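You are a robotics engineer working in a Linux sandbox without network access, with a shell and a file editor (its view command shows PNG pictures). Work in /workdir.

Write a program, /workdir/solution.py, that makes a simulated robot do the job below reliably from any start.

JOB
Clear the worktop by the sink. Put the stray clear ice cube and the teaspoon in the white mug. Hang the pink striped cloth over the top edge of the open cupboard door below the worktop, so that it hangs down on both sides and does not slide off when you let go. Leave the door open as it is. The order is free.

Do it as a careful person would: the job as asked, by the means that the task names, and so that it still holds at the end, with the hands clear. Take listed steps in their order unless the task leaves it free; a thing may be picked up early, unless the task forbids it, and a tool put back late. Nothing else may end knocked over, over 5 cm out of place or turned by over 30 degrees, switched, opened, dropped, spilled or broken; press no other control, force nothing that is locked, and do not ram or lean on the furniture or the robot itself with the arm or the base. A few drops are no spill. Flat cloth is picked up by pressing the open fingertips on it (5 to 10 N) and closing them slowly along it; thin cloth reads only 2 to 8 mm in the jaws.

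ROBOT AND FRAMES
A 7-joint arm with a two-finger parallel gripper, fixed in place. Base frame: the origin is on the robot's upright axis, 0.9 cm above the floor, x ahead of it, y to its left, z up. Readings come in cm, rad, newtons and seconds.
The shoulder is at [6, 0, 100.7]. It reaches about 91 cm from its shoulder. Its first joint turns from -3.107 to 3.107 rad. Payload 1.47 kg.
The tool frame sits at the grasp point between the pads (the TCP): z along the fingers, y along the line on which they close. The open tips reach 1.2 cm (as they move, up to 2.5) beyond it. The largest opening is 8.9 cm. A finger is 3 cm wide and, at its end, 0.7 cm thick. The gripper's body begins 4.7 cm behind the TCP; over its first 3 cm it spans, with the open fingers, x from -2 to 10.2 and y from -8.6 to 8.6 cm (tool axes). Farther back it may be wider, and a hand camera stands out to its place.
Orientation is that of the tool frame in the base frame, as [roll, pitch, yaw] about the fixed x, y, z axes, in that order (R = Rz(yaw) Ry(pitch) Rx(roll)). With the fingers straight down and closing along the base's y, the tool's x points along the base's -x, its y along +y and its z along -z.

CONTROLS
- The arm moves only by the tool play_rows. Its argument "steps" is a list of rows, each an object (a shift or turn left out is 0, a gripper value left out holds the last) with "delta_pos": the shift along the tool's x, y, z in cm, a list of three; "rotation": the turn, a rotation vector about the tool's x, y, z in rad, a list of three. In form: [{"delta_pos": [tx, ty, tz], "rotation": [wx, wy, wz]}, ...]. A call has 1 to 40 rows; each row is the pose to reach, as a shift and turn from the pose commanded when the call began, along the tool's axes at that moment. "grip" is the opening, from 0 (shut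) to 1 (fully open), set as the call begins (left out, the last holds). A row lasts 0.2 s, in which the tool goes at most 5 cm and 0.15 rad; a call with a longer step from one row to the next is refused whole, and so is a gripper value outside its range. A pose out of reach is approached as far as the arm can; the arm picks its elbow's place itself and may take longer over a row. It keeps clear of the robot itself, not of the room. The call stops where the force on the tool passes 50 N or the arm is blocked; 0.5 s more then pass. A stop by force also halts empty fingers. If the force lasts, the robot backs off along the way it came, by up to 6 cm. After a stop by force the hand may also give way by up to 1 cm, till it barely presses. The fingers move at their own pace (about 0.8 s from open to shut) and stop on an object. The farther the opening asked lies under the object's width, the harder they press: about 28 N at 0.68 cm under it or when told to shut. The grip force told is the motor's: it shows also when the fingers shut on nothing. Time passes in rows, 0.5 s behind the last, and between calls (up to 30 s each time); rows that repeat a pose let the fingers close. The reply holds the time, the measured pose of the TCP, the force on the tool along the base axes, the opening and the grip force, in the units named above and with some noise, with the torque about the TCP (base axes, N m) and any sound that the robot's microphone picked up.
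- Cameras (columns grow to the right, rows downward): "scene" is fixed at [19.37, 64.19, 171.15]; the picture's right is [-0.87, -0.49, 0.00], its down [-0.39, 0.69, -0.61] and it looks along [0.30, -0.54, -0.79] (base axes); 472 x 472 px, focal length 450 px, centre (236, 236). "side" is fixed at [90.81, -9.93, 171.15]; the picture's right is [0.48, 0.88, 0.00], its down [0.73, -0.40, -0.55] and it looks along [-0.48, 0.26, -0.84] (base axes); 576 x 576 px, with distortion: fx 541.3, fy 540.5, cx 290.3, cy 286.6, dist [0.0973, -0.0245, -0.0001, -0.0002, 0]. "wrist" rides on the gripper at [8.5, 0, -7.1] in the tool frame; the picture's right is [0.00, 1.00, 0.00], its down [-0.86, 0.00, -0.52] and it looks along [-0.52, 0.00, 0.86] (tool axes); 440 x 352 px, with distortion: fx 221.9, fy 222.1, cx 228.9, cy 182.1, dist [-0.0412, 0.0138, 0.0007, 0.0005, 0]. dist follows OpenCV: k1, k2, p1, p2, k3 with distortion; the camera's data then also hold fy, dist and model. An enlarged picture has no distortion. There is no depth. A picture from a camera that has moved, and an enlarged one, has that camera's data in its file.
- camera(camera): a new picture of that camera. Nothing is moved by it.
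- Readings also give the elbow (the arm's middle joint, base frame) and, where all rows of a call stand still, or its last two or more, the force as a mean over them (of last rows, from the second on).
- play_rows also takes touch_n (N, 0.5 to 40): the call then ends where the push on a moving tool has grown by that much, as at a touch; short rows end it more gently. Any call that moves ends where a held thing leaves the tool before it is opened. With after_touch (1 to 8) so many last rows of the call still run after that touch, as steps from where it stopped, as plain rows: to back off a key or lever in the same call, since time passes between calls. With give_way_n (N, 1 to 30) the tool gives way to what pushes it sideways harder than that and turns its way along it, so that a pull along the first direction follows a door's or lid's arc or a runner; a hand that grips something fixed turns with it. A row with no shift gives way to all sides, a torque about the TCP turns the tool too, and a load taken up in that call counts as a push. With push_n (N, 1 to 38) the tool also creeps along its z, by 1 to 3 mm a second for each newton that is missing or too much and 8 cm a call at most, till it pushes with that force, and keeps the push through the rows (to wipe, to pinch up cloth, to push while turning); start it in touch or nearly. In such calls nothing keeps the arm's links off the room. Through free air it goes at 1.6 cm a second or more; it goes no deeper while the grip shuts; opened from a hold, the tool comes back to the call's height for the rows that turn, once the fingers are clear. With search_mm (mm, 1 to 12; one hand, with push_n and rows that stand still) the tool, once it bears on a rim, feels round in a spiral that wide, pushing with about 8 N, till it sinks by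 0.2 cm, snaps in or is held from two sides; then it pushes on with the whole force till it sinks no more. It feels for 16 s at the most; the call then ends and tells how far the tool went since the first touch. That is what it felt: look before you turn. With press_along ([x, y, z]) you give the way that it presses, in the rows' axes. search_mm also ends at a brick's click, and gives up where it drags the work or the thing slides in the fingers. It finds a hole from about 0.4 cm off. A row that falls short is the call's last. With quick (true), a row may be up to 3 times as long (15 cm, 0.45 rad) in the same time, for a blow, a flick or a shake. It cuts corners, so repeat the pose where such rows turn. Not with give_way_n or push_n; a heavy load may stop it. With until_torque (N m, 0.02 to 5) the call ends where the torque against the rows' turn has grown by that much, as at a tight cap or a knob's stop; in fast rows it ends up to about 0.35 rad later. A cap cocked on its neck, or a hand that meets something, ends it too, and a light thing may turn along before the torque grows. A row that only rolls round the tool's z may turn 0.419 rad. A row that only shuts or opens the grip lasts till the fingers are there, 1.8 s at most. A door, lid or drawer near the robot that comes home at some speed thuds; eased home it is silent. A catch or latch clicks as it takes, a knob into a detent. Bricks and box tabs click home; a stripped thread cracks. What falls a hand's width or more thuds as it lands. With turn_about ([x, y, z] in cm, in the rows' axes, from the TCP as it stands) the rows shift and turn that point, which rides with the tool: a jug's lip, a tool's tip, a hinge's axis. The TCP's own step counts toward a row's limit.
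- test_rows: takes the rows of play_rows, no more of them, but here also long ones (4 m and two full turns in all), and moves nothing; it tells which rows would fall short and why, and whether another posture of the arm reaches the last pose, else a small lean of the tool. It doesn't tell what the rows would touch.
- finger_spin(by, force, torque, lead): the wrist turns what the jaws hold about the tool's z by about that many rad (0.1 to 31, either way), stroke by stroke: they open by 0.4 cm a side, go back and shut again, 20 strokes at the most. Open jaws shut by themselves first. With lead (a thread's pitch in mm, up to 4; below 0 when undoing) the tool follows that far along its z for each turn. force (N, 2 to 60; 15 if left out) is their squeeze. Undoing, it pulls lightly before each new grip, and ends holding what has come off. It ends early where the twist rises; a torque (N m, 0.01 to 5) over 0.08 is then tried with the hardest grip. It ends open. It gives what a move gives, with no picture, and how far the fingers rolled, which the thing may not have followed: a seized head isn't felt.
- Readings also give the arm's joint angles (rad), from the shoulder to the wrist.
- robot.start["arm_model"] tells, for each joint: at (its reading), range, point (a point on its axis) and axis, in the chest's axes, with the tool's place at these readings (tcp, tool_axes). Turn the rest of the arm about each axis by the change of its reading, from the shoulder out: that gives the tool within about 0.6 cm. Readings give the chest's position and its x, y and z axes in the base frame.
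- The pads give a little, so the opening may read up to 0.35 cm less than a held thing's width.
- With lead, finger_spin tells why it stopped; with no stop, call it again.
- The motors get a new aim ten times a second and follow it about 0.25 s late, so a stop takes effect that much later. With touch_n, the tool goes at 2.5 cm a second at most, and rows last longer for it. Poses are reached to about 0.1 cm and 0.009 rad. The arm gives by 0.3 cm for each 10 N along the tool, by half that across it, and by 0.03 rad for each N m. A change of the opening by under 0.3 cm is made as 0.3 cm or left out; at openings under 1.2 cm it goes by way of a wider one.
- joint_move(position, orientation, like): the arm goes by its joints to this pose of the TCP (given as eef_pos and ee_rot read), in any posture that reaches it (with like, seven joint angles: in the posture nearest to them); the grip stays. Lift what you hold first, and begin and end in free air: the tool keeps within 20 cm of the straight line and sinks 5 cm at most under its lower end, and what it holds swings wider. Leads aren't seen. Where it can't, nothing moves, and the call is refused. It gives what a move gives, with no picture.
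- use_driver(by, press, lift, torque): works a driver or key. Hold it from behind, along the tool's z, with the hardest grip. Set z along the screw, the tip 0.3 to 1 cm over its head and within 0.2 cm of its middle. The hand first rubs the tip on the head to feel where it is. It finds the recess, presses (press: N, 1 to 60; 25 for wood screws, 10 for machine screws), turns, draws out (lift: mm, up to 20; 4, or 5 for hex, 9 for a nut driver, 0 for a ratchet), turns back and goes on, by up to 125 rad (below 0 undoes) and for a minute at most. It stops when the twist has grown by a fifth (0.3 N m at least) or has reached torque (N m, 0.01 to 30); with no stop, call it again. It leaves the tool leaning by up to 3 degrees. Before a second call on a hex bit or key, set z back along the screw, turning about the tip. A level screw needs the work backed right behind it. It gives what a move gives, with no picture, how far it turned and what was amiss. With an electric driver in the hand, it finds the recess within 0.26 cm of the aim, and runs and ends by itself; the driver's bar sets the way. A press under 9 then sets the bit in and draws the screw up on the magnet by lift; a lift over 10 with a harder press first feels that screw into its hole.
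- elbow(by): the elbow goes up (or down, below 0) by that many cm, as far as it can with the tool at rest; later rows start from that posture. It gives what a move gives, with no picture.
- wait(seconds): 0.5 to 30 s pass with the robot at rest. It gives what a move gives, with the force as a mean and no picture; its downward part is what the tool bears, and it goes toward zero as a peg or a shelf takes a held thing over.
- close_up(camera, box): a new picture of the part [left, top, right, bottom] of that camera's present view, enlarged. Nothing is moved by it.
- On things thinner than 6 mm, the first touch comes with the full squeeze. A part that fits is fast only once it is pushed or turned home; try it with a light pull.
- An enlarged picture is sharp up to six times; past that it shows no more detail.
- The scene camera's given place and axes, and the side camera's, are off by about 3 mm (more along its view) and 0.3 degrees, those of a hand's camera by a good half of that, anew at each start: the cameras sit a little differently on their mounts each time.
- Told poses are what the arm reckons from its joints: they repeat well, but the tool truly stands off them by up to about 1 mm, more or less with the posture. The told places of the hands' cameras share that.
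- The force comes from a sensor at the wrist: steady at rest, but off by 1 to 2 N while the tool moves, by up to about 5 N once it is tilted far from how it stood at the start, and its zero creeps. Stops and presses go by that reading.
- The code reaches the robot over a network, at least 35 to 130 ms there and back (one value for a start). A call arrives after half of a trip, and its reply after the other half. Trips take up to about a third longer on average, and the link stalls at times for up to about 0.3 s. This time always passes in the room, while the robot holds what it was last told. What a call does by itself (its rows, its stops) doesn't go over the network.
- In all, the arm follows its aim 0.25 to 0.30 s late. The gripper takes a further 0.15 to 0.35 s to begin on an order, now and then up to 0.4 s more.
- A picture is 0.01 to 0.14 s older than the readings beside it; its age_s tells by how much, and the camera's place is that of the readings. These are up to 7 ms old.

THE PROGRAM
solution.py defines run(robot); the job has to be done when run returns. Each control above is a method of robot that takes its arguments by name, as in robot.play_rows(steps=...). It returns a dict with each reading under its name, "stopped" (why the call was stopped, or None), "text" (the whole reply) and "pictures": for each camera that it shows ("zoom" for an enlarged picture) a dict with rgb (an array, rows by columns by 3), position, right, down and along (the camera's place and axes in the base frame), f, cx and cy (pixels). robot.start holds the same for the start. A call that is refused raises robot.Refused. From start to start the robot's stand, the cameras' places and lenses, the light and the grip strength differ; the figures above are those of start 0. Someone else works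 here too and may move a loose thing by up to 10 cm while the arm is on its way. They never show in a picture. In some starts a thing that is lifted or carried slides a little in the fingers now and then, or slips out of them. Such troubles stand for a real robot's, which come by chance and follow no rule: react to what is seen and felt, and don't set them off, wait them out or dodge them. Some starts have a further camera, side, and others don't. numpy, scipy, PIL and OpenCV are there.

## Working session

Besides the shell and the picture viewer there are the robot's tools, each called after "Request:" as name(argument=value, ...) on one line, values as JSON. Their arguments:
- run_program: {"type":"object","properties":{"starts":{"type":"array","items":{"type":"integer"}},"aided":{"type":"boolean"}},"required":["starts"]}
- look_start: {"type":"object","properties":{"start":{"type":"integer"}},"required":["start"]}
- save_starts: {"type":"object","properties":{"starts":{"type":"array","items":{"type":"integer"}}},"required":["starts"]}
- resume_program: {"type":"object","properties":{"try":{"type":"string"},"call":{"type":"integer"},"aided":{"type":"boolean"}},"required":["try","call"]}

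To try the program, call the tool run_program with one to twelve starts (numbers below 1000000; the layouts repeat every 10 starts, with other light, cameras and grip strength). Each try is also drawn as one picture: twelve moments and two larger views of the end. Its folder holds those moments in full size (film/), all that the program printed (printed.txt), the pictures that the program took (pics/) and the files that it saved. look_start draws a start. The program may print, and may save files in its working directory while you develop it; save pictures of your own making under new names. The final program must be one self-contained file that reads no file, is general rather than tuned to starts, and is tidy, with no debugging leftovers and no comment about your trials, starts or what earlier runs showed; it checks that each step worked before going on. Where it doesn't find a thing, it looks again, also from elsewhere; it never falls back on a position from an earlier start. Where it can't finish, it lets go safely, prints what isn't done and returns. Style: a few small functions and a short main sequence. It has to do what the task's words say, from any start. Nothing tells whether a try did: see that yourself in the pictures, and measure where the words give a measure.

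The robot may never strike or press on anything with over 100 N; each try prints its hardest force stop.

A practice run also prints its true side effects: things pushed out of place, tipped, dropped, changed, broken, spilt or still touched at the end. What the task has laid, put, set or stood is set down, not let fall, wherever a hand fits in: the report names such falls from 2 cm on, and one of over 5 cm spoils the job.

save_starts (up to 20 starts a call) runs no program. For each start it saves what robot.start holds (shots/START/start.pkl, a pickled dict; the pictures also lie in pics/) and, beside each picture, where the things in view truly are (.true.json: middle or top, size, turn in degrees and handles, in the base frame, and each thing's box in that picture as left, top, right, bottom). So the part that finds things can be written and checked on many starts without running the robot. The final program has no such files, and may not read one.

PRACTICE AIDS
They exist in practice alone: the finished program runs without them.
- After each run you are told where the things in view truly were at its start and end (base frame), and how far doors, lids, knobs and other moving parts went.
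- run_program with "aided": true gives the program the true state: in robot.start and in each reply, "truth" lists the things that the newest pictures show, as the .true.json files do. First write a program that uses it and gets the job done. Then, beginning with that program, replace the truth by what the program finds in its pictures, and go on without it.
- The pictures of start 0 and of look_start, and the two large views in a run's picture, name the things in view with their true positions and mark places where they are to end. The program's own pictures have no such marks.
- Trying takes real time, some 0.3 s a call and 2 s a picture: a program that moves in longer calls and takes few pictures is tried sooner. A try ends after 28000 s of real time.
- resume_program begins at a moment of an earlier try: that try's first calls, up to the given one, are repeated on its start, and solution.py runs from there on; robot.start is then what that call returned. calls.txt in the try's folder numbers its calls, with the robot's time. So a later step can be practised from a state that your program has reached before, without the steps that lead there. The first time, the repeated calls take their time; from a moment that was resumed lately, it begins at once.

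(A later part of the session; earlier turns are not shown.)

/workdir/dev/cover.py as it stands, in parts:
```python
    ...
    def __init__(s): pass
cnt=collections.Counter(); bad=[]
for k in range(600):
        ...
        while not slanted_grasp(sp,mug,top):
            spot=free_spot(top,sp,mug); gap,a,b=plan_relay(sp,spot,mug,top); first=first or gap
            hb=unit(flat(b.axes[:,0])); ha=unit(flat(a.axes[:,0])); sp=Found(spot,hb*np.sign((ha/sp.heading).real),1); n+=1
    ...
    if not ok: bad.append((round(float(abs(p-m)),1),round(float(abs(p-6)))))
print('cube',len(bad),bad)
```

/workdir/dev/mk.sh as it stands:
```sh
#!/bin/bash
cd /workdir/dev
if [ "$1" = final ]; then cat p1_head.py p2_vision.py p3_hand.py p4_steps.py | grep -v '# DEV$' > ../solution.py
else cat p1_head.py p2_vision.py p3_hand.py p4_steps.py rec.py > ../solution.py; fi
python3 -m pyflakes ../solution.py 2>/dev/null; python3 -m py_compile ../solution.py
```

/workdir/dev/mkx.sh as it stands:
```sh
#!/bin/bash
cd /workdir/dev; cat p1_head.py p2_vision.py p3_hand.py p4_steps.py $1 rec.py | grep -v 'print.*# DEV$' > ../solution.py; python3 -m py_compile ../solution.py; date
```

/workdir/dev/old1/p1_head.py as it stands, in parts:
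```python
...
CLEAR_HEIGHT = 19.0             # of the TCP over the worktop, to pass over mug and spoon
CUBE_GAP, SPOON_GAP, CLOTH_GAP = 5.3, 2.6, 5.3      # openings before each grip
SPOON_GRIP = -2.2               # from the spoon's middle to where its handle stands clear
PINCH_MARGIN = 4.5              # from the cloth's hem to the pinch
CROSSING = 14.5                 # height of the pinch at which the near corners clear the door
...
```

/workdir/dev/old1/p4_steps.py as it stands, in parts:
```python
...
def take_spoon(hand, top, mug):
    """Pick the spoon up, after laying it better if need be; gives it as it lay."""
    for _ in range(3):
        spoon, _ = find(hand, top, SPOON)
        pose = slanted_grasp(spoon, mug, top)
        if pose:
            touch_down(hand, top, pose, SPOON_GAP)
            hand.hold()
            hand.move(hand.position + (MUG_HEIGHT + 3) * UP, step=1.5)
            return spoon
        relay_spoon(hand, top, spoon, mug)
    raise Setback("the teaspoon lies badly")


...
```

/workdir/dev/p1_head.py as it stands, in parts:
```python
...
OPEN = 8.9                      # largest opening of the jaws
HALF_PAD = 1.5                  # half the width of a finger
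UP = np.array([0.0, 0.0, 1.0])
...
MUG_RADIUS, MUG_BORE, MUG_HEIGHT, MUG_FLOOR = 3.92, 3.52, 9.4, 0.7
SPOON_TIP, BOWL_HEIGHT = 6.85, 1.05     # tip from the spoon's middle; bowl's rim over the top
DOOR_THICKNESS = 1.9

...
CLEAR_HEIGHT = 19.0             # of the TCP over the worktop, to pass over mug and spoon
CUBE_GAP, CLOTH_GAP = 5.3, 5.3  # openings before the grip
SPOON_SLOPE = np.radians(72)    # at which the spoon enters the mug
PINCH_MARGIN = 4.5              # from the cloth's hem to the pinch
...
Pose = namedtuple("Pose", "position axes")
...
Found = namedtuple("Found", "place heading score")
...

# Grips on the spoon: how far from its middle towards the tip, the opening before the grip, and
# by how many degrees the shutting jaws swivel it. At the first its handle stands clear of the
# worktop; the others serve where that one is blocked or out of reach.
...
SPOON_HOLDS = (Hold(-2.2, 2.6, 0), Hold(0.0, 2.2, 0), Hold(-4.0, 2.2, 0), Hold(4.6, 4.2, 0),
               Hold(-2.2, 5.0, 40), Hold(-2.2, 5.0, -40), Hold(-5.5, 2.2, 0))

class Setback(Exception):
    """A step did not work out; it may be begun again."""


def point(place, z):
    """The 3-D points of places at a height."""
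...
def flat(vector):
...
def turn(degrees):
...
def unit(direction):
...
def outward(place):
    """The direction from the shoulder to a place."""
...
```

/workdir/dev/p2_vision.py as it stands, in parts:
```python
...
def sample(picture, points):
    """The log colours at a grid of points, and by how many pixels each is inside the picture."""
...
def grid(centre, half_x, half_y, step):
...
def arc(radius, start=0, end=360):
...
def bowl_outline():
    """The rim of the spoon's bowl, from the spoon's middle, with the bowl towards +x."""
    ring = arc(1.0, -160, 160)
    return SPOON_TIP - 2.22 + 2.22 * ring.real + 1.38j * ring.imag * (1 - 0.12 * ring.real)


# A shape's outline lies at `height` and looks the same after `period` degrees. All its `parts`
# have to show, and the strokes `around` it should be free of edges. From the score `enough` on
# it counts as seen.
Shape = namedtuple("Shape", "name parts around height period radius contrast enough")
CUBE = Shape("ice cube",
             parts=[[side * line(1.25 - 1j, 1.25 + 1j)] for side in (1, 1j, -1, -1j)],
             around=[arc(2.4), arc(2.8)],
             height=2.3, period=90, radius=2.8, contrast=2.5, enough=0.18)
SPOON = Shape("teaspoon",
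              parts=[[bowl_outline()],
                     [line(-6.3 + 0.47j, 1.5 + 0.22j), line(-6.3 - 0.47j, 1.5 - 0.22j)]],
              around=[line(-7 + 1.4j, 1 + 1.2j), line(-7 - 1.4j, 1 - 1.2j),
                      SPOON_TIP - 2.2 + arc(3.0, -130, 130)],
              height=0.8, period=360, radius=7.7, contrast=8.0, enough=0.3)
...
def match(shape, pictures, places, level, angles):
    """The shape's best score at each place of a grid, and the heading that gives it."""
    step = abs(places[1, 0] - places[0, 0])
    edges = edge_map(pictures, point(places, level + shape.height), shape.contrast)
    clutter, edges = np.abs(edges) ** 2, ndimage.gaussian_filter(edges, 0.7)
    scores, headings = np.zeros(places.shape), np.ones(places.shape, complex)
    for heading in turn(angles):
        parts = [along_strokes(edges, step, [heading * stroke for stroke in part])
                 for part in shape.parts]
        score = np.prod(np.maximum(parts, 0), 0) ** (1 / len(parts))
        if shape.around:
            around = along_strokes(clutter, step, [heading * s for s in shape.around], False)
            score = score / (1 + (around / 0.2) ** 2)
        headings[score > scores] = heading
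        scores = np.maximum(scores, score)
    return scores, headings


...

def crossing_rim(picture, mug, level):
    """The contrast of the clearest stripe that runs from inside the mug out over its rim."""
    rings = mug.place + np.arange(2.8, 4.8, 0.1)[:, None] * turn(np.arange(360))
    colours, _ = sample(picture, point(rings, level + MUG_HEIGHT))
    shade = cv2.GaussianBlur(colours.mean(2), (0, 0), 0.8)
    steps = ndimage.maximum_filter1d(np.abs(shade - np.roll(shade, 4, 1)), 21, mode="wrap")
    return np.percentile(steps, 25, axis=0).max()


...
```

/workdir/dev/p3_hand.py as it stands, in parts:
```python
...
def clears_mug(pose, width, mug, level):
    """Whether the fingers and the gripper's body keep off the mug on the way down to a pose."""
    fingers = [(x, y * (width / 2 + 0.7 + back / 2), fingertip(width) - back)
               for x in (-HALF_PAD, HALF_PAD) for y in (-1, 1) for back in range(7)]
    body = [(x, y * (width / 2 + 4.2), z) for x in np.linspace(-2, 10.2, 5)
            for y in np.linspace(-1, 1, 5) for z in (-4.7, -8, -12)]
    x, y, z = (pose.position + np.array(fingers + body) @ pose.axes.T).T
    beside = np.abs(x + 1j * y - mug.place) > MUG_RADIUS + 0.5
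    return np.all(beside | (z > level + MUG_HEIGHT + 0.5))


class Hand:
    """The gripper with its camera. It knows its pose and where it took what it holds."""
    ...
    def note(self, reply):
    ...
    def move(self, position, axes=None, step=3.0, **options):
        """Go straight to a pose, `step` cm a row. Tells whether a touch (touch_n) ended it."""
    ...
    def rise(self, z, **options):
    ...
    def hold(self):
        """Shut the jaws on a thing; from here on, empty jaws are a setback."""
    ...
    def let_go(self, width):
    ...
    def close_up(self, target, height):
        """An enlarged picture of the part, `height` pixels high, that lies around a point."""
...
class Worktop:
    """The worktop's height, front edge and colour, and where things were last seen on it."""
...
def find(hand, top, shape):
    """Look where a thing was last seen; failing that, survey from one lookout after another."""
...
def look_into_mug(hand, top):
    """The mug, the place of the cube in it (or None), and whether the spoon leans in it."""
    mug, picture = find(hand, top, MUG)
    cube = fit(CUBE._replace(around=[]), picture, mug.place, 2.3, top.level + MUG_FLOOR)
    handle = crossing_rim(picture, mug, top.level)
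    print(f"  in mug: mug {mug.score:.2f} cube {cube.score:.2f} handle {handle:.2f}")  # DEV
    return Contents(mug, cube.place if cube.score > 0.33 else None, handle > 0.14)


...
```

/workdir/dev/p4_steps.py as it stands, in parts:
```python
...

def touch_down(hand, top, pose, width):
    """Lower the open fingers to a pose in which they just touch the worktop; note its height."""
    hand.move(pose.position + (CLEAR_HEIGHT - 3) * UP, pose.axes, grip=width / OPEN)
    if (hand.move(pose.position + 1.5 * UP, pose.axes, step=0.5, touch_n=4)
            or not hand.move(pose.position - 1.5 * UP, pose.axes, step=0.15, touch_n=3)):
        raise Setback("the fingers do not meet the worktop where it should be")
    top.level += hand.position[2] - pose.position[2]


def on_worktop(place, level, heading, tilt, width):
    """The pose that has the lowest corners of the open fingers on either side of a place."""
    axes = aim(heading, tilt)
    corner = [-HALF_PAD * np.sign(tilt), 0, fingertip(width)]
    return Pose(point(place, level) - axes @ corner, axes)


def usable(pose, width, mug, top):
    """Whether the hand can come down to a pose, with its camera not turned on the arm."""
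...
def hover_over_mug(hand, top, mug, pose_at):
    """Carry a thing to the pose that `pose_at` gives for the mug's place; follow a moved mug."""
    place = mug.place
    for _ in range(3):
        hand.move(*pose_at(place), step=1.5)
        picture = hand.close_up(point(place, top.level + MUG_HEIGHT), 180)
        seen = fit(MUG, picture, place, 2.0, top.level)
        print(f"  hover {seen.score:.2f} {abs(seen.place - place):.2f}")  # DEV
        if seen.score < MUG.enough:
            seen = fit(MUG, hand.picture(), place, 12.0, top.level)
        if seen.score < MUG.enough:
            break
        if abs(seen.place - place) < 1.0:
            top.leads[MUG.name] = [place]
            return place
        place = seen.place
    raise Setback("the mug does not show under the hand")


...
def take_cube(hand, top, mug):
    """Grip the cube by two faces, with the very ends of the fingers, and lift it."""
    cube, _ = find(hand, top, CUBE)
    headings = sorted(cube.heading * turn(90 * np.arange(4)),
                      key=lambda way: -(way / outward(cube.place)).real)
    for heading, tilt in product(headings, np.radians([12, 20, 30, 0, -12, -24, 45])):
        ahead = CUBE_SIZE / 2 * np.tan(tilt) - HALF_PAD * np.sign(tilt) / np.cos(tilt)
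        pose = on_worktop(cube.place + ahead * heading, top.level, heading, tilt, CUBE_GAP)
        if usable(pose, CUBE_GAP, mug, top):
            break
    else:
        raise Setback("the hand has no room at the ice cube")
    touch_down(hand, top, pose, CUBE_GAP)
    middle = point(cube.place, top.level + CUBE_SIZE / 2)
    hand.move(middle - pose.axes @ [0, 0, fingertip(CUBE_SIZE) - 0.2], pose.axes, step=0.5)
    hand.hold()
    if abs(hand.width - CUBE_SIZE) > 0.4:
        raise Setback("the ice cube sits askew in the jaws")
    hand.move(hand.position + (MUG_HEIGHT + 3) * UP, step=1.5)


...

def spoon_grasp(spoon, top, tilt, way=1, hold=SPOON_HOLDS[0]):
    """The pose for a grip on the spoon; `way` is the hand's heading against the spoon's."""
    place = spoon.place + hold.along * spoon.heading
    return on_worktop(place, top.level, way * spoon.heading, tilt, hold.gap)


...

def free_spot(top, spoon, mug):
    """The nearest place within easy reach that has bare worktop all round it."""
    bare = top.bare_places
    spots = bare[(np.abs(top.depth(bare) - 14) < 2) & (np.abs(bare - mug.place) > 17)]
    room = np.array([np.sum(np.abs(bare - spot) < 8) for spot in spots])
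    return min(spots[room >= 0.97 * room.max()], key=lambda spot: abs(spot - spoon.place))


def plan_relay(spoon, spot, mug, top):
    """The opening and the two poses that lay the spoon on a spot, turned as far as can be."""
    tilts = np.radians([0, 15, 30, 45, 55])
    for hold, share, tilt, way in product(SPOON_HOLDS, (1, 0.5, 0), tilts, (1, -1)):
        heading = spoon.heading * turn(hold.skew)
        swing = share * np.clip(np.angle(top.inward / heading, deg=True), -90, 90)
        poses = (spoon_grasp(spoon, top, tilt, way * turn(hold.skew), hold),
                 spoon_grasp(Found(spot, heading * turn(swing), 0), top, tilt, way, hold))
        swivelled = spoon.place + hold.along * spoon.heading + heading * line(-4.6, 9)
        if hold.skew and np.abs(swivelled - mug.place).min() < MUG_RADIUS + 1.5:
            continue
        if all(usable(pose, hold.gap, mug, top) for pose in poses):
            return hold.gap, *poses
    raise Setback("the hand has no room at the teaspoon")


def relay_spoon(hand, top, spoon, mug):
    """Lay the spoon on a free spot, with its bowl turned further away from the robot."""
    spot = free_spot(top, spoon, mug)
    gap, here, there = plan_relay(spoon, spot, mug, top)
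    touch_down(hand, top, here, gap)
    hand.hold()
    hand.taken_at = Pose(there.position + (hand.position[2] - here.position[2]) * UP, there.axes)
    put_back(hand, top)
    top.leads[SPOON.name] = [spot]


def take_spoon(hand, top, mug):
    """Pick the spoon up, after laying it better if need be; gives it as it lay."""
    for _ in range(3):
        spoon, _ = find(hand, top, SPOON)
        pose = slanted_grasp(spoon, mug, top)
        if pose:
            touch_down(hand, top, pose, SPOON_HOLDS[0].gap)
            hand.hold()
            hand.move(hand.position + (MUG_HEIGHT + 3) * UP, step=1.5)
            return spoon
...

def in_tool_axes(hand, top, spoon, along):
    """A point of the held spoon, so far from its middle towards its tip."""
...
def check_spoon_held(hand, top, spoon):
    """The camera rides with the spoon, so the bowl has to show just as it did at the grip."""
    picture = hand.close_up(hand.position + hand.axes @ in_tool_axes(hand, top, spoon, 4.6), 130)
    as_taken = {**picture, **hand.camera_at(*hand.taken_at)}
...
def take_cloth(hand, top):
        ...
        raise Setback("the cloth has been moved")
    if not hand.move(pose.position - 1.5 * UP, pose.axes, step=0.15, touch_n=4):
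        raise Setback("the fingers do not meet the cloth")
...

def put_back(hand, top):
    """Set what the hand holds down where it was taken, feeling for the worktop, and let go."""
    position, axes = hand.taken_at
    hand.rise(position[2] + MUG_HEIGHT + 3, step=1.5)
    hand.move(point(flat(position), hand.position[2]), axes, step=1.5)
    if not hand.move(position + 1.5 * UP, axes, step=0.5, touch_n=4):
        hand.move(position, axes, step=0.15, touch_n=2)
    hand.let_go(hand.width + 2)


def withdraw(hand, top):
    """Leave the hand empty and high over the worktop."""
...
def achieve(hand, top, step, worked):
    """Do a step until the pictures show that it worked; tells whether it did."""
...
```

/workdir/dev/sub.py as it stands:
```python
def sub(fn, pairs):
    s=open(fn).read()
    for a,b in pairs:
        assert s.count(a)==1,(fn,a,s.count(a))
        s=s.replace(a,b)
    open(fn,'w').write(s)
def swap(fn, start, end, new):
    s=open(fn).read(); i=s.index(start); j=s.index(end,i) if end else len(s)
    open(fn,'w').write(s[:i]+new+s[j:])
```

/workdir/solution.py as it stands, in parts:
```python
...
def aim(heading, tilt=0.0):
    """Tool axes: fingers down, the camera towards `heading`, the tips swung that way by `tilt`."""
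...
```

```bash
cd /workdir/dev; mkdir -p old2; cp p?_*.py old2/; python3 - <<'E'
from sub import *
sub('p2_vision.py',[
('around=[arc(2.4), arc(2.8)],','around=[arc(0.5), arc(2.4), arc(2.8)],'),
('contrast=2.5, enough=0.18)','contrast=2.5, enough=0.17)'),
('return SPOON_TIP - 2.22 + 2.22 * ring.real','return BOWL_MIDDLE + 2.22 * ring.real'),
('SPOON_TIP - 2.2 + arc(3.0','BOWL_MIDDLE + arc(3.0'),
('''def crossing_rim(''','''def hemmed_in(picture, cube, heading, level):
    """Whether something lies where the fingers would come down beside the cube."""
    footprint = grid(0.5j * (CUBE_GAP + 0.7), HALF_PAD, 0.5, 0.1)
    return any(sample(picture, point(cube.place + way * footprint, level))[0].mean(2).std() > 0.12
               for way in (heading, -heading))


def crossing_rim('''),
])
s=open('p2_vision.py').read()
s=s.replace('strokes `around` it should be free','`calm` strokes should be free').replace('name parts around height','name parts calm height').replace('around=[','calm=[').replace('shape.around','shape.calm').replace('around = along','unrest = along').replace('(around / 0.2)','(unrest / 0.2)')
open('p2_vision.py','w').write(s)
swap('p1_head.py','\n# Grips on the spoon','\n\nclass Setback','')
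sub('p1_head.py',[
('''SPOON_TIP, BOWL_HEIGHT = 6.85, 1.05     # tip from the spoon's middle; bowl's rim over the top
''','''SPOON_TIP, BOWL_MIDDLE = 6.85, 4.63     # from the spoon's middle
BOWL_HEIGHT = 1.05
'''),
('''CUBE_GAP, CLOTH_GAP = 5.3, 5.3  # openings before the grip
''','''CUBE_GAP, SPOON_GAP, CLOTH_GAP = 5.3, 2.6, 5.3      # openings before each grip
SPOON_GRIP = -2.2               # from the spoon's middle to where its handle stands clear
''')])
sub('p3_hand.py',[
('CUBE._replace(around=[])','CUBE._replace(calm=[])'),
('''    body = [(x, y * (width / 2 + 4.2), z) for x in np.linspace(-2, 10.2, 5)
            for y in np.linspace(-1, 1, 5) for z in (-4.7, -8, -12)]
''','''    body = [(x, y * (width / 2 + 4.2), z) for z in (-4.7, -7.5, -10, -13)
            for x in np.linspace(-2 if z > -7 else -4, 10.2, 6) for y in np.linspace(-1, 1, 5)]
''')])
swap('p4_steps.py','def touch_down(','def on_worktop(','''def feel_down(hand, pose, width, margin):
    """Lower the fingers to a touch, which may come `margin` above a pose at the most."""
    hand.move(pose.position + (CLEAR_HEIGHT - 3) * UP, pose.axes, grip=width / OPEN)
    if (hand.move(pose.position + margin * UP, pose.axes, step=0.5, touch_n=4)
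            or not hand.move(pose.position - 2.5 * UP, pose.axes, step=0.15, touch_n=3)):
        raise Setback("the fingers do not meet the worktop where it should be")


def touch_down(hand, top, pose, width):
    """Lower the open fingers to a pose in which they just touch the worktop; note its height."""
    feel_down(hand, pose, width, 1.4)
    top.level += hand.position[2] - pose.position[2]


''')
sub('p4_steps.py',[
('''    cube, _ = find(hand, top, CUBE)
    headings = sorted(cube.heading * turn(90 * np.arange(4)),
                      key=lambda way: -(way / outward(cube.place)).real)
''','''    cube, picture = find(hand, top, CUBE)
    headings = sorted(cube.heading * turn(90 * np.arange(4)), key=lambda way: (
        hemmed_in(picture, cube, way, top.level), abs(way - outward(cube.place))))
'''),
('touch_down(hand, top, pose, SPOON_HOLDS[0].gap)','touch_down(hand, top, pose, SPOON_GAP)'),
('    if not hand.move(pose.position - 1.5 * UP, pose.axes, step=0.15, touch_n=4):','    if not hand.move(pose.position - 2.5 * UP, pose.axes, step=0.15, touch_n=4):'),
('in_tool_axes(hand, top, spoon, 4.6), 130)','bowl, 130)'),
('''    picture = hand.close_up(hand.position + hand.axes @ bowl''','''    bowl = in_tool_axes(hand, top, spoon, BOWL_MIDDLE)
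    picture = hand.close_up(hand.position + hand.axes @ bowl'''),
('''        relay_spoon(hand, top, spoon, mug)
''','''        spot = free_spot(top, spoon, mug)
        if not relay_spoon(hand, top, spoon, mug, spot):
            draw_out_spoon(hand, top, spoon, mug, spot)
'''),
('''    for _ in range(3):
        spoon, _ = find''','''    for _ in range(5):
        spoon, _ = find'''),
])
swap('p4_steps.py','def spoon_grasp(','def free_spot(','''def spoon_grasp(spoon, top, tilt, way=1):
    """The pose for a grip on the handle, with the hand facing the bowl or (way -1) away from it."""
    handle = spoon.place + SPOON_GRIP * spoon.heading
    return on_worktop(handle, top.level, way * spoon.heading, tilt, SPOON_GAP)


def slanted_grasp(spoon, mug, top):
    """A grasp from behind the handle, from which the spoon can be turned bowl down, or None."""
    poses = (spoon_grasp(spoon, top, tilt) for tilt in np.radians([48, 42]))
    return next((pose for pose in poses if usable(pose, SPOON_GAP, mug, top)
                 and (spoon.heading / outward(spoon.place)).real > 0.2), None)


''')
swap('p4_steps.py','def plan_relay(','def take_spoon(','''def relay_spoon(hand, top, spoon, mug, spot):
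    """Lay the spoon on a spot, its bowl further from the robot; tells whether a grip allows it."""
    swing = np.clip(np.angle(top.inward / spoon.heading, deg=True), -90, 90)
    for share, tilt, way in product((1, 0.5), np.radians([0, 15, 30, 45]), (1, -1)):
        here, there = (spoon_grasp(lying, top, tilt, way)
                       for lying in (spoon, Found(spot, spoon.heading * turn(share * swing), 0)))
        if usable(here, SPOON_GAP, mug, top) and usable(there, SPOON_GAP, mug, top):
            touch_down(hand, top, here, SPOON_GAP)
            hand.hold()
            set_down(hand, Pose(point(flat(there.position), hand.position[2]), there.axes))
            top.leads[SPOON.name] = [spot]
            return True
    return False


def draw_out_spoon(hand, top, spoon, mug, spot):
    """With the shut fingertips on its bowl, slide the spoon past the mug and towards a spot."""
    bowl = spoon.place + BOWL_MIDDLE * spoon.heading
    fan = turn(np.array([0, 30, -30, 60, -60, 90, -90]))
    for bend, tilt, aside in product(fan, np.radians([15, 30, 45]), fan):
        shift = 12 * unit(spot - bowl) * bend
        poses = [on_worktop(place, top.level, outward(bowl) * aside, tilt, 0)
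                 for place in np.linspace(bowl, bowl + shift, 5)]
        if all(usable(pose, 0, mug, top) for pose in poses):
            feel_down(hand, poses[0], 0, 2.5)
            hand.move(hand.position + point(shift, 0), step=0.6, push_n=3,
                      press_along=list(hand.axes.T @ -UP))
            top.leads[SPOON.name] = [spoon.place + shift]
            return
    raise Setback("the hand has no room at the teaspoon")


''')
sub('p4_steps.py',[
('''def put_back(hand, top):
    """Set what the hand holds down where it was taken, feeling for the worktop, and let go."""
    position, axes = hand.taken_at
    hand.rise(position[2] + MUG_HEIGHT + 3, step=1.5)
    hand.move(point(flat(position), hand.position[2]), axes, step=1.5)
    if not hand.move(position + 1.5 * UP, axes, step=0.5, touch_n=4):
        hand.move(position, axes, step=0.15, touch_n=2)
    hand.let_go(hand.width + 2)


''',''),
('put_back(hand, top)','set_down(hand, hand.taken_at)'),
('''def on_worktop(''','''def set_down(hand, pose):
    """Carry what the hand holds to a pose, feeling for the worktop, and let go."""
    position, axes = pose
    hand.rise(position[2] + MUG_HEIGHT + 3, step=1.5)
    hand.move(point(flat(position), hand.position[2]), axes, step=1.5)
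    if not hand.move(position + 1.5 * UP, axes, step=0.5, touch_n=4):
        hand.move(position, axes, step=0.15, touch_n=2)
    hand.let_go(hand.width + 2)


def on_worktop(''')])
swap('cover.py',"            spot=free_spot","            if n>5",'''            spot=free_spot(top,sp,mug); n+=1; top.leads={}
            if relay_spoon(H,top,sp,mug,spot):
                hb=unit(flat(S['there'].axes[:,0])); ha=unit(flat(S['here'].axes[:,0])); sp=Found(spot,sp.heading*hb/ha,1); first=(first or '')+'r'
            else:
                draw_out_spoon(H,top,sp,mug,spot); sp=Found(top.leads[SPOON.name][0],sp.heading,1); first=(first or '')+'d'
''')
sub('cover.py',[("cnt=collections","""import solution
S={}
solution.touch_down=lambda h,t,p,w:S.update(here=p)
solution.set_down=lambda h,p:S.update(there=p)
solution.feel_down=lambda *a:0
class H:
    position=np.zeros(3); axes=np.eye(3); hold=lambda:0; move=lambda *a,**k:0
cnt=collections"""),("print('cube',len(bad),bad)","print('cube',len(bad))")])
E
./mk.sh final; awk 'length>100{print FNR": "length}' ../solution.py; python3 cover.py
cat > x_spoon.py <<'E'
# ---- fault experiment: the spoon is let go on its way to the mug ----
_S = {}
_hover = hover_over_mug
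def hover_over_mug(hand, top, mug, pose_at):
    if not _S:
        rng = _S["rng"] = np.random.default_rng(int(hand.robot.start["pictures"]["scene"]["position"][0] * 1000))
        share = rng.uniform(0.15, 0.75)
        hand.move(hand.position + share * (pose_at(mug.place).position - hand.position), step=1.5)
        print("DROP", round(share, 2))
        hand.robot.play_rows(steps=[{}] * 5, grip=0.4)
        hand.note(hand.robot.play_rows(steps=[{}], grip=0))
    return _hover(hand, top, mug, pose_at)
def run(robot):
    hand = Hand(robot); top = Worktop(hand)
    print(achieve(hand, top, spoon_into_mug, spoon_is_in))
E
./mkx.sh x_spoon.py
```

```text
[('the hand has no room at the teaspoon', 35), ((0, None), 211), ((1, 'd'), 25), ((1, 'r'), 170), ((2, 'dd'), 9), ((2, 'dr'), 59), ((2, 'rr'), 59), ((3, 'ddr'), 14), ((3, 'drr'), 15), ((4, 'ddrr'), 3)]
[(1, 15.1, 80, -44), (1, 8.3, 71, 35), (1, 11.5, 77, 19), (1, 9.2, 73, -149), (1, 14.7, 80, 68), (1, 16.7, 81, -40), (1, 5.8, 67, 36), (1, 5.1, 65, 84), (1, 7.9, 70, -92), (1, 7.3, 67, -162), (1, 4.6, 64, -138), (1, 12.4, 76, 5), (1, 11.3, 72, -146), (1, 11.0, 75, -125), (1, 8.5, 68, -108), (1, 11.1, 75, 106), (1, 13.8, 79, 147), (1, 15.1, 79, -34), (1, 7.1, 72, -72), (1, 14.5, 78, -160), (1, 5.7, 67, 30), (1, 7.3, 70, 165), (1, 17.8, 83, -24), (1, 15.4, 80, 114), (1, 11.1, 72, 73), (1, 17.3, 81, -177), (1, 16.4, 81, 124), (1, 6.0, 66, 176), (1, 5.0, 61, -132), (1, 15.5, 80, 136), (1, 11.8, 77, -10), (1, 14.0, 78, 140), (1, 14.2, 78, 105), (1, 9.2, 71, 131), (1, 11.6, 77, 171)]
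cube 107
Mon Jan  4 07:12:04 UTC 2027
```

Request:
run_program(starts=[60,61,62,63,64,66,67,68], aided=true)

```text
start 60: the program ran to its end; ended at 160 s after 88 calls; force stops 0; side effects: none; picture: runs/014_start60/film.png
truly, at the start (base frame, cm): ice cube middle [71.4, 14.1, 91.4], turned -4.0 degrees; mug middle [62.8, 32.6, 94.9], turned 86.0 degrees; teaspoon middle [59.4, 15.0, 90.8], turned -4.0 degrees; bar cloth middle [72.5, -10.1, 90.2], its own corners [[58.2, 6.8, 90.4], [55.7, -23.3, 90.3], [85.9, -26.4, 90.3], [88.4, 3.8, 90.2]], 100% lying open
truly, at the end (base frame, cm): ice cube middle [71.4, 14.1, 91.4], turned -4.0 degrees; mug middle [62.8, 32.6, 94.9], turned 86.0 degrees; teaspoon middle [71.2, 29.4, 90.8], turned -146.0 degrees; bar cloth middle [72.5, -10.1, 90.2], its own corners [[58.2, 6.8, 90.4], [55.7, -23.3, 90.3], [85.9, -26.4, 90.3], [88.4, 3.8, 90.2]], 100% lying open
DROP 0.34
Setback: the jaws are empty
Setback: the hand has no room at the teaspoon
Setback: the hand has no room at the teaspoon
Setback: the hand has no room at the teaspoon
Setback: the hand has no room at the teaspoon
Setback: the hand has no room at the teaspoon
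Setback: the hand has no room at the teaspoon
False

start 61: the program ran to its end; ended at 156 s after 88 calls; force stops 0; side effects: none; picture: runs/014_start61/film.png
truly, at the start (base frame, cm): ice cube middle [67.4, 17.3, 92.8], turned -1.0 degrees; mug middle [57.6, 35.2, 96.3], turned 89.0 degrees; teaspoon middle [55.4, 17.4, 92.3], turned -1.0 degrees; bar cloth middle [70.1, -6.8, 91.6], its own corners [[54.7, 9.2, 91.8], [54.2, -21.1, 91.7], [84.5, -22.2, 91.7], [85.1, 8.1, 91.6]], 100% lying open
truly, at the end (base frame, cm): ice cube middle [67.4, 17.3, 92.8], turned -1.0 degrees; mug middle [57.6, 35.2, 96.3], turned 89.0 degrees; teaspoon middle [65.1, 35.6, 92.3], turned -118.0 degrees; bar cloth middle [70.1, -6.8, 91.6], its own corners [[54.7, 9.2, 91.8], [54.2, -21.1, 91.7], [84.5, -22.2, 91.7], [85.1, 8.1, 91.6]], 100% lying open
DROP 0.5
Setback: the jaws are empty
Setback: the hand has no room at the teaspoon
Setback: the hand has no room at the teaspoon
Setback: the hand has no room at the teaspoon
Setback: the hand has no room at the teaspoon
Setback: the hand has no room at the teaspoon
Setback: the hand has no room at the teaspoon
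False

start 62: the program ran to its end; ended at 255 s after 119 calls; force stops 0; side effects: none; picture: runs/014_start62/film.png
truly, at the start (base frame, cm): ice cube middle [71.5, 11.3, 92.2], turned -4.0 degrees; mug middle [62.6, 29.6, 95.6], turned 86.0 degrees; teaspoon middle [59.5, 12.0, 91.6], turned -4.0 degrees; bar cloth middle [72.9, -13.0, 91.0], its own corners [[58.4, 3.8, 91.1], [56.2, -26.4, 91.0], [86.5, -29.1, 91.0], [88.6, 1.1, 91.0]], 100% lying open
truly, at the end (base frame, cm): ice cube middle [71.5, 11.3, 92.2], turned -4.0 degrees; mug middle [62.6, 29.6, 95.6], turned 86.0 degrees; teaspoon middle [63.6, 29.5, 97.7], turned -123.0 degrees; bar cloth middle [72.9, -13.0, 91.0], its own corners [[58.4, 3.8, 91.1], [56.2, -26.4, 91.0], [86.5, -29.1, 91.0], [88.6, 1.1, 91.0]], 100% lying open
Setback: the jaws are empty
DROP 0.21
Setback: the jaws are empty
Setback: the jaws are empty
True

start 63: the program ran to its end; ended at 160 s after 88 calls; force stops 0; side effects: none; picture: runs/014_start63/film.png
truly, at the start (base frame, cm): ice cube middle [68.5, 20.6, 92.3], turned 3.0 degrees; mug middle [57.7, 37.9, 95.7], turned 93.0 degrees; teaspoon middle [56.5, 20.0, 91.7], turned 3.0 degrees; bar cloth middle [72.5, -3.4, 91.1], its own corners [[56.2, 11.8, 91.2], [57.4, -18.5, 91.1], [87.8, -17.9, 91.2], [86.6, 12.4, 91.1]], 100% lying open
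truly, at the end (base frame, cm): ice cube middle [68.5, 20.6, 92.3], turned 3.0 degrees; mug middle [57.7, 37.9, 95.7], turned 93.0 degrees; teaspoon middle [67.4, 37.5, 91.7], turned -130.0 degrees; bar cloth middle [72.5, -3.4, 91.1], its own corners [[56.2, 11.8, 91.2], [57.4, -18.5, 91.1], [87.8, -17.9, 91.2], [86.6, 12.4, 91.1]], 100% lying open
DROP 0.38
Setback: the jaws are empty
Setback: the hand has no room at the teaspoon
Setback: the hand has no room at the teaspoon
Setback: the hand has no room at the teaspoon
Setback: the hand has no room at the teaspoon
Setback: the hand has no room at the teaspoon
Setback: the hand has no room at the teaspoon
False

start 64: the program ran to its end; ended at 162 s after 90 calls; force stops 0; side effects: none; picture: runs/014_start64/film.png
truly, at the start (base frame, cm): ice cube middle [67.1, 9.7, 92.7], turned -5.0 degrees; mug middle [58.6, 28.3, 96.1], turned 85.0 degrees; teaspoon middle [55.2, 10.7, 92.1], turned -5.0 degrees; bar cloth middle [68.0, -14.6, 91.4], its own corners [[53.8, 2.5, 91.6], [51.1, -27.6, 91.5], [81.3, -30.9, 91.5], [84.0, -0.8, 91.4]], 100% lying open
truly, at the end (base frame, cm): ice cube middle [67.1, 9.7, 92.7], turned -5.0 degrees; mug middle [58.6, 28.3, 96.1], turned 85.0 degrees; teaspoon middle [67.8, 26.5, 92.1], turned -148.0 degrees; bar cloth middle [68.0, -14.6, 91.4], its own corners [[53.8, 2.5, 91.6], [51.1, -27.6, 91.5], [81.3, -30.9, 91.5], [84.0, -0.8, 91.4]], 100% lying open
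truly, parts that move: tap spout turns from 0 (shut) to 60 (open) degrees: 0 at the start, 0 to 0 on the way, 0 at the end
DROP 0.45
Setback: the jaws are empty
Setback: the hand has no room at the teaspoon
Setback: the hand has no room at the teaspoon
Setback: the hand has no room at the teaspoon
Setback: the hand has no room at the teaspoon
Setback: the hand has no room at the teaspoon
Setback: the hand has no room at the teaspoon
False

start 66: the program ran to its end; ended at 207 s after 93 calls; force stops 0; side effects: none; picture: runs/014_start66/film.png
truly, at the start (base frame, cm): ice cube middle [72.1, 12.1, 92.4], turned -5.0 degrees; mug middle [63.7, 30.7, 95.9], turned 85.0 degrees; teaspoon middle [60.1, 13.1, 91.9], turned -5.0 degrees; bar cloth middle [72.8, -12.2, 91.2], its own corners [[58.7, 5.0, 91.4], [55.8, -25.1, 91.3], [85.9, -28.7, 91.3], [88.9, 1.4, 91.2]], 100% lying open
truly, at the end (base frame, cm): ice cube middle [72.1, 12.1, 92.4], turned -5.0 degrees; mug middle [63.7, 30.7, 95.9], turned 85.0 degrees; teaspoon middle [64.4, 30.0, 97.8], turned -116.0 degrees; bar cloth middle [72.8, -12.2, 91.2], its own corners [[58.7, 5.0, 91.4], [55.8, -25.1, 91.3], [85.9, -28.7, 91.3], [88.9, 1.4, 91.2]], 100% lying open
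DROP 0.24
Setback: the jaws are empty
True

start 67: the program ran to its end; ended at 54 s after 29 calls; force stops 0; side effects: none; picture: runs/014_start67/film.png
truly, at the start (base frame, cm): ice cube middle [65.9, 15.9, 91.4], turned 0.0 degrees; mug middle [55.9, 33.7, 94.9], turned 90.0 degrees; teaspoon middle [53.9, 15.9, 90.9], turned 0.0 degrees; bar cloth middle [68.9, -8.2, 90.2], its own corners [[53.3, 7.6, 90.4], [53.2, -22.6, 90.3], [83.6, -23.4, 90.3], [83.7, 6.9, 90.2]], 100% lying open
truly, at the end (base frame, cm): ice cube middle [65.9, 15.9, 91.4], turned 0.0 degrees; mug middle [55.9, 33.7, 94.9], turned 90.0 degrees; teaspoon middle [54.8, 31.3, 96.5], turned 5.0 degrees; bar cloth middle [68.9, -8.2, 90.2], its own corners [[53.3, 7.6, 90.4], [53.2, -22.6, 90.3], [83.6, -23.4, 90.3], [83.7, 6.9, 90.2]], 100% lying open
DROP 0.72
Setback: the jaws are empty
True

start 68: the program ran to its end; ended at 153 s after 88 calls; force stops 0; side effects: none; picture: runs/014_start68/film.png
truly, at the start (base frame, cm): ice cube middle [65.3, 20.1, 92.3], turned 4.0 degrees; mug middle [54.1, 37.2, 95.7], turned 94.0 degrees; teaspoon middle [53.3, 19.3, 91.7], turned 4.0 degrees; bar cloth middle [69.8, -3.7, 91.0], its own corners [[53.2, 11.0, 91.2], [55.0, -19.2, 91.1], [85.4, -17.9, 91.1], [83.6, 12.3, 91.0]], 100% lying open
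truly, at the end (base frame, cm): ice cube middle [65.3, 20.1, 92.3], turned 4.0 degrees; mug middle [54.1, 37.2, 95.7], turned 94.0 degrees; teaspoon middle [62.7, 38.3, 91.8], turned -129.0 degrees; bar cloth middle [69.8, -3.7, 91.0], its own corners [[53.2, 11.0, 91.2], [55.0, -19.2, 91.1], [85.4, -17.9, 91.1], [83.6, 12.3, 91.0]], 100% lying open
truly, parts that move: top sink unit drawer slides from 0 (shut) to 475 (open) mm: 0 at the start, 0 to 0 on the way, 0 at the end; second sink unit drawer slides from 0 (shut) to 475 (open) mm: 0 at the start, 0 to 0 on the way, 0 at the end
DROP 0.67
Setback: the jaws are empty
Setback: the hand has no room at the teaspoon
Setback: the hand has no room at the teaspoon
Setback: the hand has no room at the teaspoon
Setback: the hand has no room at the teaspoon
Setback: the hand has no room at the teaspoon
Setback: the hand has no room at the teaspoon
False
```

```bash
cd /workdir/dev; python3 - <<'E'
from sub import *
s=open('p4_steps.py').read()
s=s.replace('(CLEAR_HEIGHT - 3) * UP','LIFT * UP').replace('(MUG_HEIGHT + 3) * UP','LIFT * UP').replace('position[2] + MUG_HEIGHT + 3','position[2] + LIFT')
open('p4_steps.py','w').write(s)
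sub('p1_head.py',[('CUBE_GAP, SPOON_GAP','LIFT = MUG_HEIGHT + 3           # from which the fingers come down, and by which things are lifted\nCUBE_GAP, SPOON_GAP')])
E
./mk.sh final; cat > t.py <<'E'
import sys; sys.path.insert(0,'/workdir'); sys.path.insert(0,'/workdir/dev')
from solution import *
class T(Worktop):
    def __init__(s): pass
C=[(62.8+32.6j,71.2+29.4j,-146,90.1),(57.6+35.2j,65.1+35.6j,-118,91.5),(57.7+37.9j,67.4+37.5j,-130,91),(58.6+28.3j,67.8+26.5j,-148,91.4),(54.1+37.2j,62.7+38.3j,-129,91),(57.6+37.8j,65.1+36.8j,-128,91),(54.1+36.9j,61.5+36.5j,-109,91),(62.7+32.5j,75.3+27.7j,-171,90.1),(57.5+35.2j,61.6+28.5j,-115,91.5),(62.6+29.7j,75.7+25j,-146,91)]
fan = np.array([0, 30, -30, 60, -60, 90, -90])
for m,p,h,lv in C:
    top=T(); top.level=lv; mug=Found(m,1,1); bowl=p+BOWL_MIDDLE*turn(h); print('d %.1f'%abs(bowl-m),np.round((m-bowl)/outward(bowl),1),end=' ')
    for spin in (0,90,-90):
        ok=[]
        for tilt,aside in product([15,30,45,55],[0,20,40,60,80,100]):
            axes=aim(outward(bowl)*turn(aside),np.radians(tilt))@Rotation.from_euler('z',spin,degrees=True).as_matrix()
            c=[-HALF_PAD,0,2.4] if spin==0 else [0,0,2.4]
            if usable(Pose(point(bowl,lv)-axes@c,axes),0,mug,top): ok.append((tilt,aside))
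        print(spin,ok[:5],end=' ')
    print()
E
python3 t.py
```

```text
d 7.4 (-1.9+7.1j) 0 [(45, 60), (45, 80), (55, 40), (55, 60), (55, 80)] 90 [(15, 20), (15, 40), (30, 20), (30, 40), (30, 60)] -90 [(45, 40), (55, 40)] 
d 6.5 (-2.9+5.8j) 0 [(55, 60), (55, 80)] 90 [(30, 40), (30, 60), (30, 80), (45, 20), (45, 40)] -90 [(55, 40)] 
d 7.8 (-3.8+6.8j) 0 [(45, 60), (55, 40), (55, 60), (55, 80)] 90 [(15, 40), (30, 40), (30, 60), (45, 20), (45, 40)] -90 [(55, 40)] 
d 6.8 (-3.2+6j) 0 [(45, 80), (55, 60), (55, 80)] 90 [(15, 40), (30, 40), (30, 60), (30, 80), (45, 20)] -90 [(55, 40)] 
d 6.2 (-3.4+5.2j) 0 [(55, 60), (55, 80)] 90 [(30, 60), (30, 80), (45, 40), (45, 60), (45, 80)] -90 [] 
d 6.6 (-1.6+6.4j) 0 [(45, 60), (55, 40), (55, 60), (55, 80)] 90 [(30, 20), (30, 40), (30, 60), (30, 80), (45, 20)] -90 [(45, 40), (55, 40)] 
d 7.6 (-2.6+7.1j) 0 [(45, 60), (45, 80), (55, 40), (55, 60), (55, 80)] 90 [(15, 40), (15, 60), (15, 80), (30, 20), (30, 40)] -90 [(45, 40), (55, 40)] 
d 9.7 (-5.3+8.2j) 0 [(30, 20), (30, 40), (30, 60), (45, 20), (45, 40)] 90 [(15, 20), (30, 20), (30, 40), (30, 60), (45, 20)] -90 [(55, 40)] 
d 11.1 (2.5+10.8j) 0 [(15, 0), (15, 20), (30, 0), (30, 20), (30, 40)] 90 [(15, 0), (15, 20), (15, 40), (15, 60), (15, 80)] -90 [(15, 40), (30, 20), (30, 40), (45, 0), (45, 20)] 
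d 11.8 (-6.4+9.9j) 0 [(15, 0), (30, 0), (30, 20), (30, 40), (30, 60)] 90 [(15, 0), (15, 20), (30, 0), (30, 20), (30, 40)] -90 [(55, 40)] 
```

```bash
cd /workdir/dev; python3 - <<'E'
from sub import *
sub('p4_steps.py',[('product(fan, np.radians([15, 30, 45]), fan)','product(fan, np.radians([15, 30, 45, 57]), fan)')])
E
./mk.sh final; python3 cover.py | head -1; ./mkx.sh x_spoon.py
```

```text
[('the hand has no room at the teaspoon', 16), ((0, None), 214), ((1, 'd'), 23), ((1, 'r'), 195), ((2, 'dd'), 12), ((2, 'dr'), 53), ((2, 'rr'), 52), ((3, 'ddr'), 14), ((3, 'drr'), 16), ((4, 'ddrr'), 5)]
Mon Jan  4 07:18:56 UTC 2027
```

Request:
run_program(starts=[60,61,63,64,68,69], aided=true)

```text
start 60: the program ran to its end; ended at 155 s after 88 calls; force stops 0; side effects: none; picture: runs/015_start60/film.png
truly, at the start (base frame, cm): ice cube middle [71.4, 14.1, 91.4], turned -4.0 degrees; mug middle [62.8, 32.6, 94.9], turned 86.0 degrees; teaspoon middle [59.4, 15.0, 90.8], turned -4.0 degrees; bar cloth middle [72.5, -10.1, 90.2], its own corners [[58.2, 6.8, 90.4], [55.7, -23.3, 90.3], [85.9, -26.4, 90.3], [88.4, 3.8, 90.2]], 100% lying open
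truly, at the end (base frame, cm): ice cube middle [71.4, 14.1, 91.4], turned -4.0 degrees; mug middle [62.8, 32.6, 94.9], turned 86.0 degrees; teaspoon middle [71.3, 30.2, 90.8], turned -145.0 degrees; bar cloth middle [72.5, -10.1, 90.2], its own corners [[58.2, 6.8, 90.4], [55.7, -23.3, 90.3], [85.9, -26.4, 90.3], [88.4, 3.8, 90.2]], 100% lying open
DROP 0.34
Setback: the jaws are empty
Setback: the hand has no room at the teaspoon
Setback: the hand has no room at the teaspoon
Setback: the hand has no room at the teaspoon
Setback: the hand has no room at the teaspoon
Setback: the hand has no room at the teaspoon
Setback: the hand has no room at the teaspoon
False

start 61: the program ran to its end; ended at 311 s after 149 calls; force stops 0; side effects: none; picture: runs/015_start61/film.png
truly, at the start (base frame, cm): ice cube middle [67.4, 17.3, 92.8], turned -1.0 degrees; mug middle [57.6, 35.2, 96.3], turned 89.0 degrees; teaspoon middle [55.4, 17.4, 92.3], turned -1.0 degrees; bar cloth middle [70.1, -6.8, 91.6], its own corners [[54.7, 9.2, 91.8], [54.2, -21.1, 91.7], [84.5, -22.2, 91.7], [85.1, 8.1, 91.6]], 100% lying open
truly, at the end (base frame, cm): ice cube middle [67.4, 17.3, 92.8], turned -1.0 degrees; mug middle [57.4, 35.3, 96.3], turned 88.0 degrees; teaspoon middle [57.8, 35.3, 98.3], turned -112.0 degrees; bar cloth middle [70.1, -6.8, 91.6], its own corners [[54.7, 9.2, 91.8], [54.2, -21.1, 91.7], [84.5, -22.2, 91.7], [85.1, 8.1, 91.6]], 100% lying open
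Setback: the jaws are empty
Setback: the jaws are empty
DROP 0.5
Setback: the jaws are empty
Setback: the fingers do not meet the worktop where it should be
Setback: the fingers do not meet the worktop where it should be
Setback: the jaws are empty
True

start 63: the program ran to its end; ended at 247 s after 117 calls; force stops 0; side effects: none; picture: runs/015_start63/film.png
truly, at the start (base frame, cm): ice cube middle [68.5, 20.6, 92.3], turned 3.0 degrees; mug middle [57.7, 37.9, 95.7], turned 93.0 degrees; teaspoon middle [56.5, 20.0, 91.7], turned 3.0 degrees; bar cloth middle [72.5, -3.4, 91.1], its own corners [[56.2, 11.8, 91.2], [57.4, -18.5, 91.1], [87.8, -17.9, 91.2], [86.6, 12.4, 91.1]], 100% lying open
truly, at the end (base frame, cm): ice cube middle [68.5, 20.6, 92.3], turned 3.0 degrees; mug middle [57.7, 37.9, 95.7], turned 93.0 degrees; teaspoon middle [58.4, 37.9, 97.9], turned -111.0 degrees; bar cloth middle [72.5, -3.4, 91.1], its own corners [[56.2, 11.8, 91.2], [57.4, -18.5, 91.1], [87.8, -17.9, 91.2], [86.6, 12.4, 91.1]], 100% lying open
DROP 0.38
Setback: the jaws are empty
Setback: the jaws are empty
True

start 64: the program ran to its end; ended at 383 s after 169 calls; force stops 0; side effects: none; picture: runs/015_start64/film.png
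truly, at the start (base frame, cm): ice cube middle [67.1, 9.7, 92.7], turned -5.0 degrees; mug middle [58.6, 28.3, 96.1], turned 85.0 degrees; teaspoon middle [55.2, 10.7, 92.1], turned -5.0 degrees; bar cloth middle [68.0, -14.6, 91.4], its own corners [[53.8, 2.5, 91.6], [51.1, -27.6, 91.5], [81.3, -30.9, 91.5], [84.0, -0.8, 91.4]], 100% lying open
truly, at the end (base frame, cm): ice cube middle [67.3, 9.7, 92.7], turned -4.0 degrees; mug middle [58.6, 28.3, 96.1], turned 85.0 degrees; teaspoon middle [59.1, 27.8, 98.0], turned -119.0 degrees; bar cloth middle [68.0, -14.6, 91.4], its own corners [[53.8, 2.5, 91.6], [51.1, -27.6, 91.5], [81.3, -30.9, 91.5], [84.0, -0.8, 91.4]], 100% lying open
Setback: the teaspoon does not sit in the jaws as it should
Setback: the teaspoon does not sit in the jaws as it should
Setback: the teaspoon does not sit in the jaws as it should
DROP 0.45
Setback: the jaws are empty
Setback: the jaws are empty
True

start 68: the program ran to its end; ended at 221 s after 113 calls; force stops 0; side effects: none; picture: runs/015_start68/film.png
truly, at the start (base frame, cm): ice cube middle [65.3, 20.1, 92.3], turned 4.0 degrees; mug middle [54.1, 37.2, 95.7], turned 94.0 degrees; teaspoon middle [53.3, 19.3, 91.7], turned 4.0 degrees; bar cloth middle [69.8, -3.7, 91.0], its own corners [[53.2, 11.0, 91.2], [55.0, -19.2, 91.1], [85.4, -17.9, 91.1], [83.6, 12.3, 91.0]], 100% lying open
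truly, at the end (base frame, cm): ice cube middle [65.3, 20.1, 92.3], turned 4.0 degrees; mug middle [54.1, 37.2, 95.7], turned 94.0 degrees; teaspoon middle [54.7, 36.6, 97.6], turned -109.0 degrees; bar cloth middle [69.8, -3.7, 91.0], its own corners [[53.2, 11.0, 91.2], [55.0, -19.2, 91.1], [85.4, -17.9, 91.1], [83.6, 12.3, 91.0]], 100% lying open; top sink unit drawer middle [66.7, 5.3, 78.6], slid to 0.0 (shut 0.0, open 47.5)
truly, parts that move: top sink unit drawer slides from 0 (shut) to 475 (open) mm: 0 at the start, 0 to 0 on the way, 0 at the end; second sink unit drawer slides from 0 (shut) to 475 (open) mm: 0 at the start, 0 to 0 on the way, 0 at the end
DROP 0.67
Setback: the jaws are empty
Setback: the jaws are empty
Setback: the jaws are empty
True

start 69: the program ran to its end; ended at 212 s after 104 calls; force stops 0; side effects: none; picture: runs/015_start69/film.png
truly, at the start (base frame, cm): ice cube middle [70.0, 11.4, 91.6], turned -7.0 degrees; mug middle [62.2, 30.2, 95.1], turned 83.0 degrees; teaspoon middle [58.1, 12.8, 91.0], turned -7.0 degrees; bar cloth middle [69.9, -12.9, 90.4], its own corners [[56.4, 4.7, 90.6], [52.5, -25.3, 90.4], [82.6, -29.8, 90.5], [86.5, 0.2, 90.4]], 100% lying open
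truly, at the end (base frame, cm): ice cube middle [70.0, 11.4, 91.6], turned -7.0 degrees; mug middle [62.2, 30.2, 95.1], turned 83.0 degrees; teaspoon middle [62.7, 29.6, 97.0], turned -118.0 degrees; bar cloth middle [69.9, -12.9, 90.4], its own corners [[56.4, 4.7, 90.6], [52.5, -25.3, 90.4], [82.6, -29.8, 90.5], [86.5, 0.2, 90.4]], 100% lying open
truly, parts that move: top sink unit drawer slides from 0 (shut) to 475 (open) mm: 0 at the start, 0 to 0 on the way, 0 at the end; second sink unit drawer slides from 0 (shut) to 475 (open) mm: 0 at the start, 0 to 0 on the way, 0 at the end
DROP 0.16
Setback: the jaws are empty
Setback: the jaws are empty
True
```

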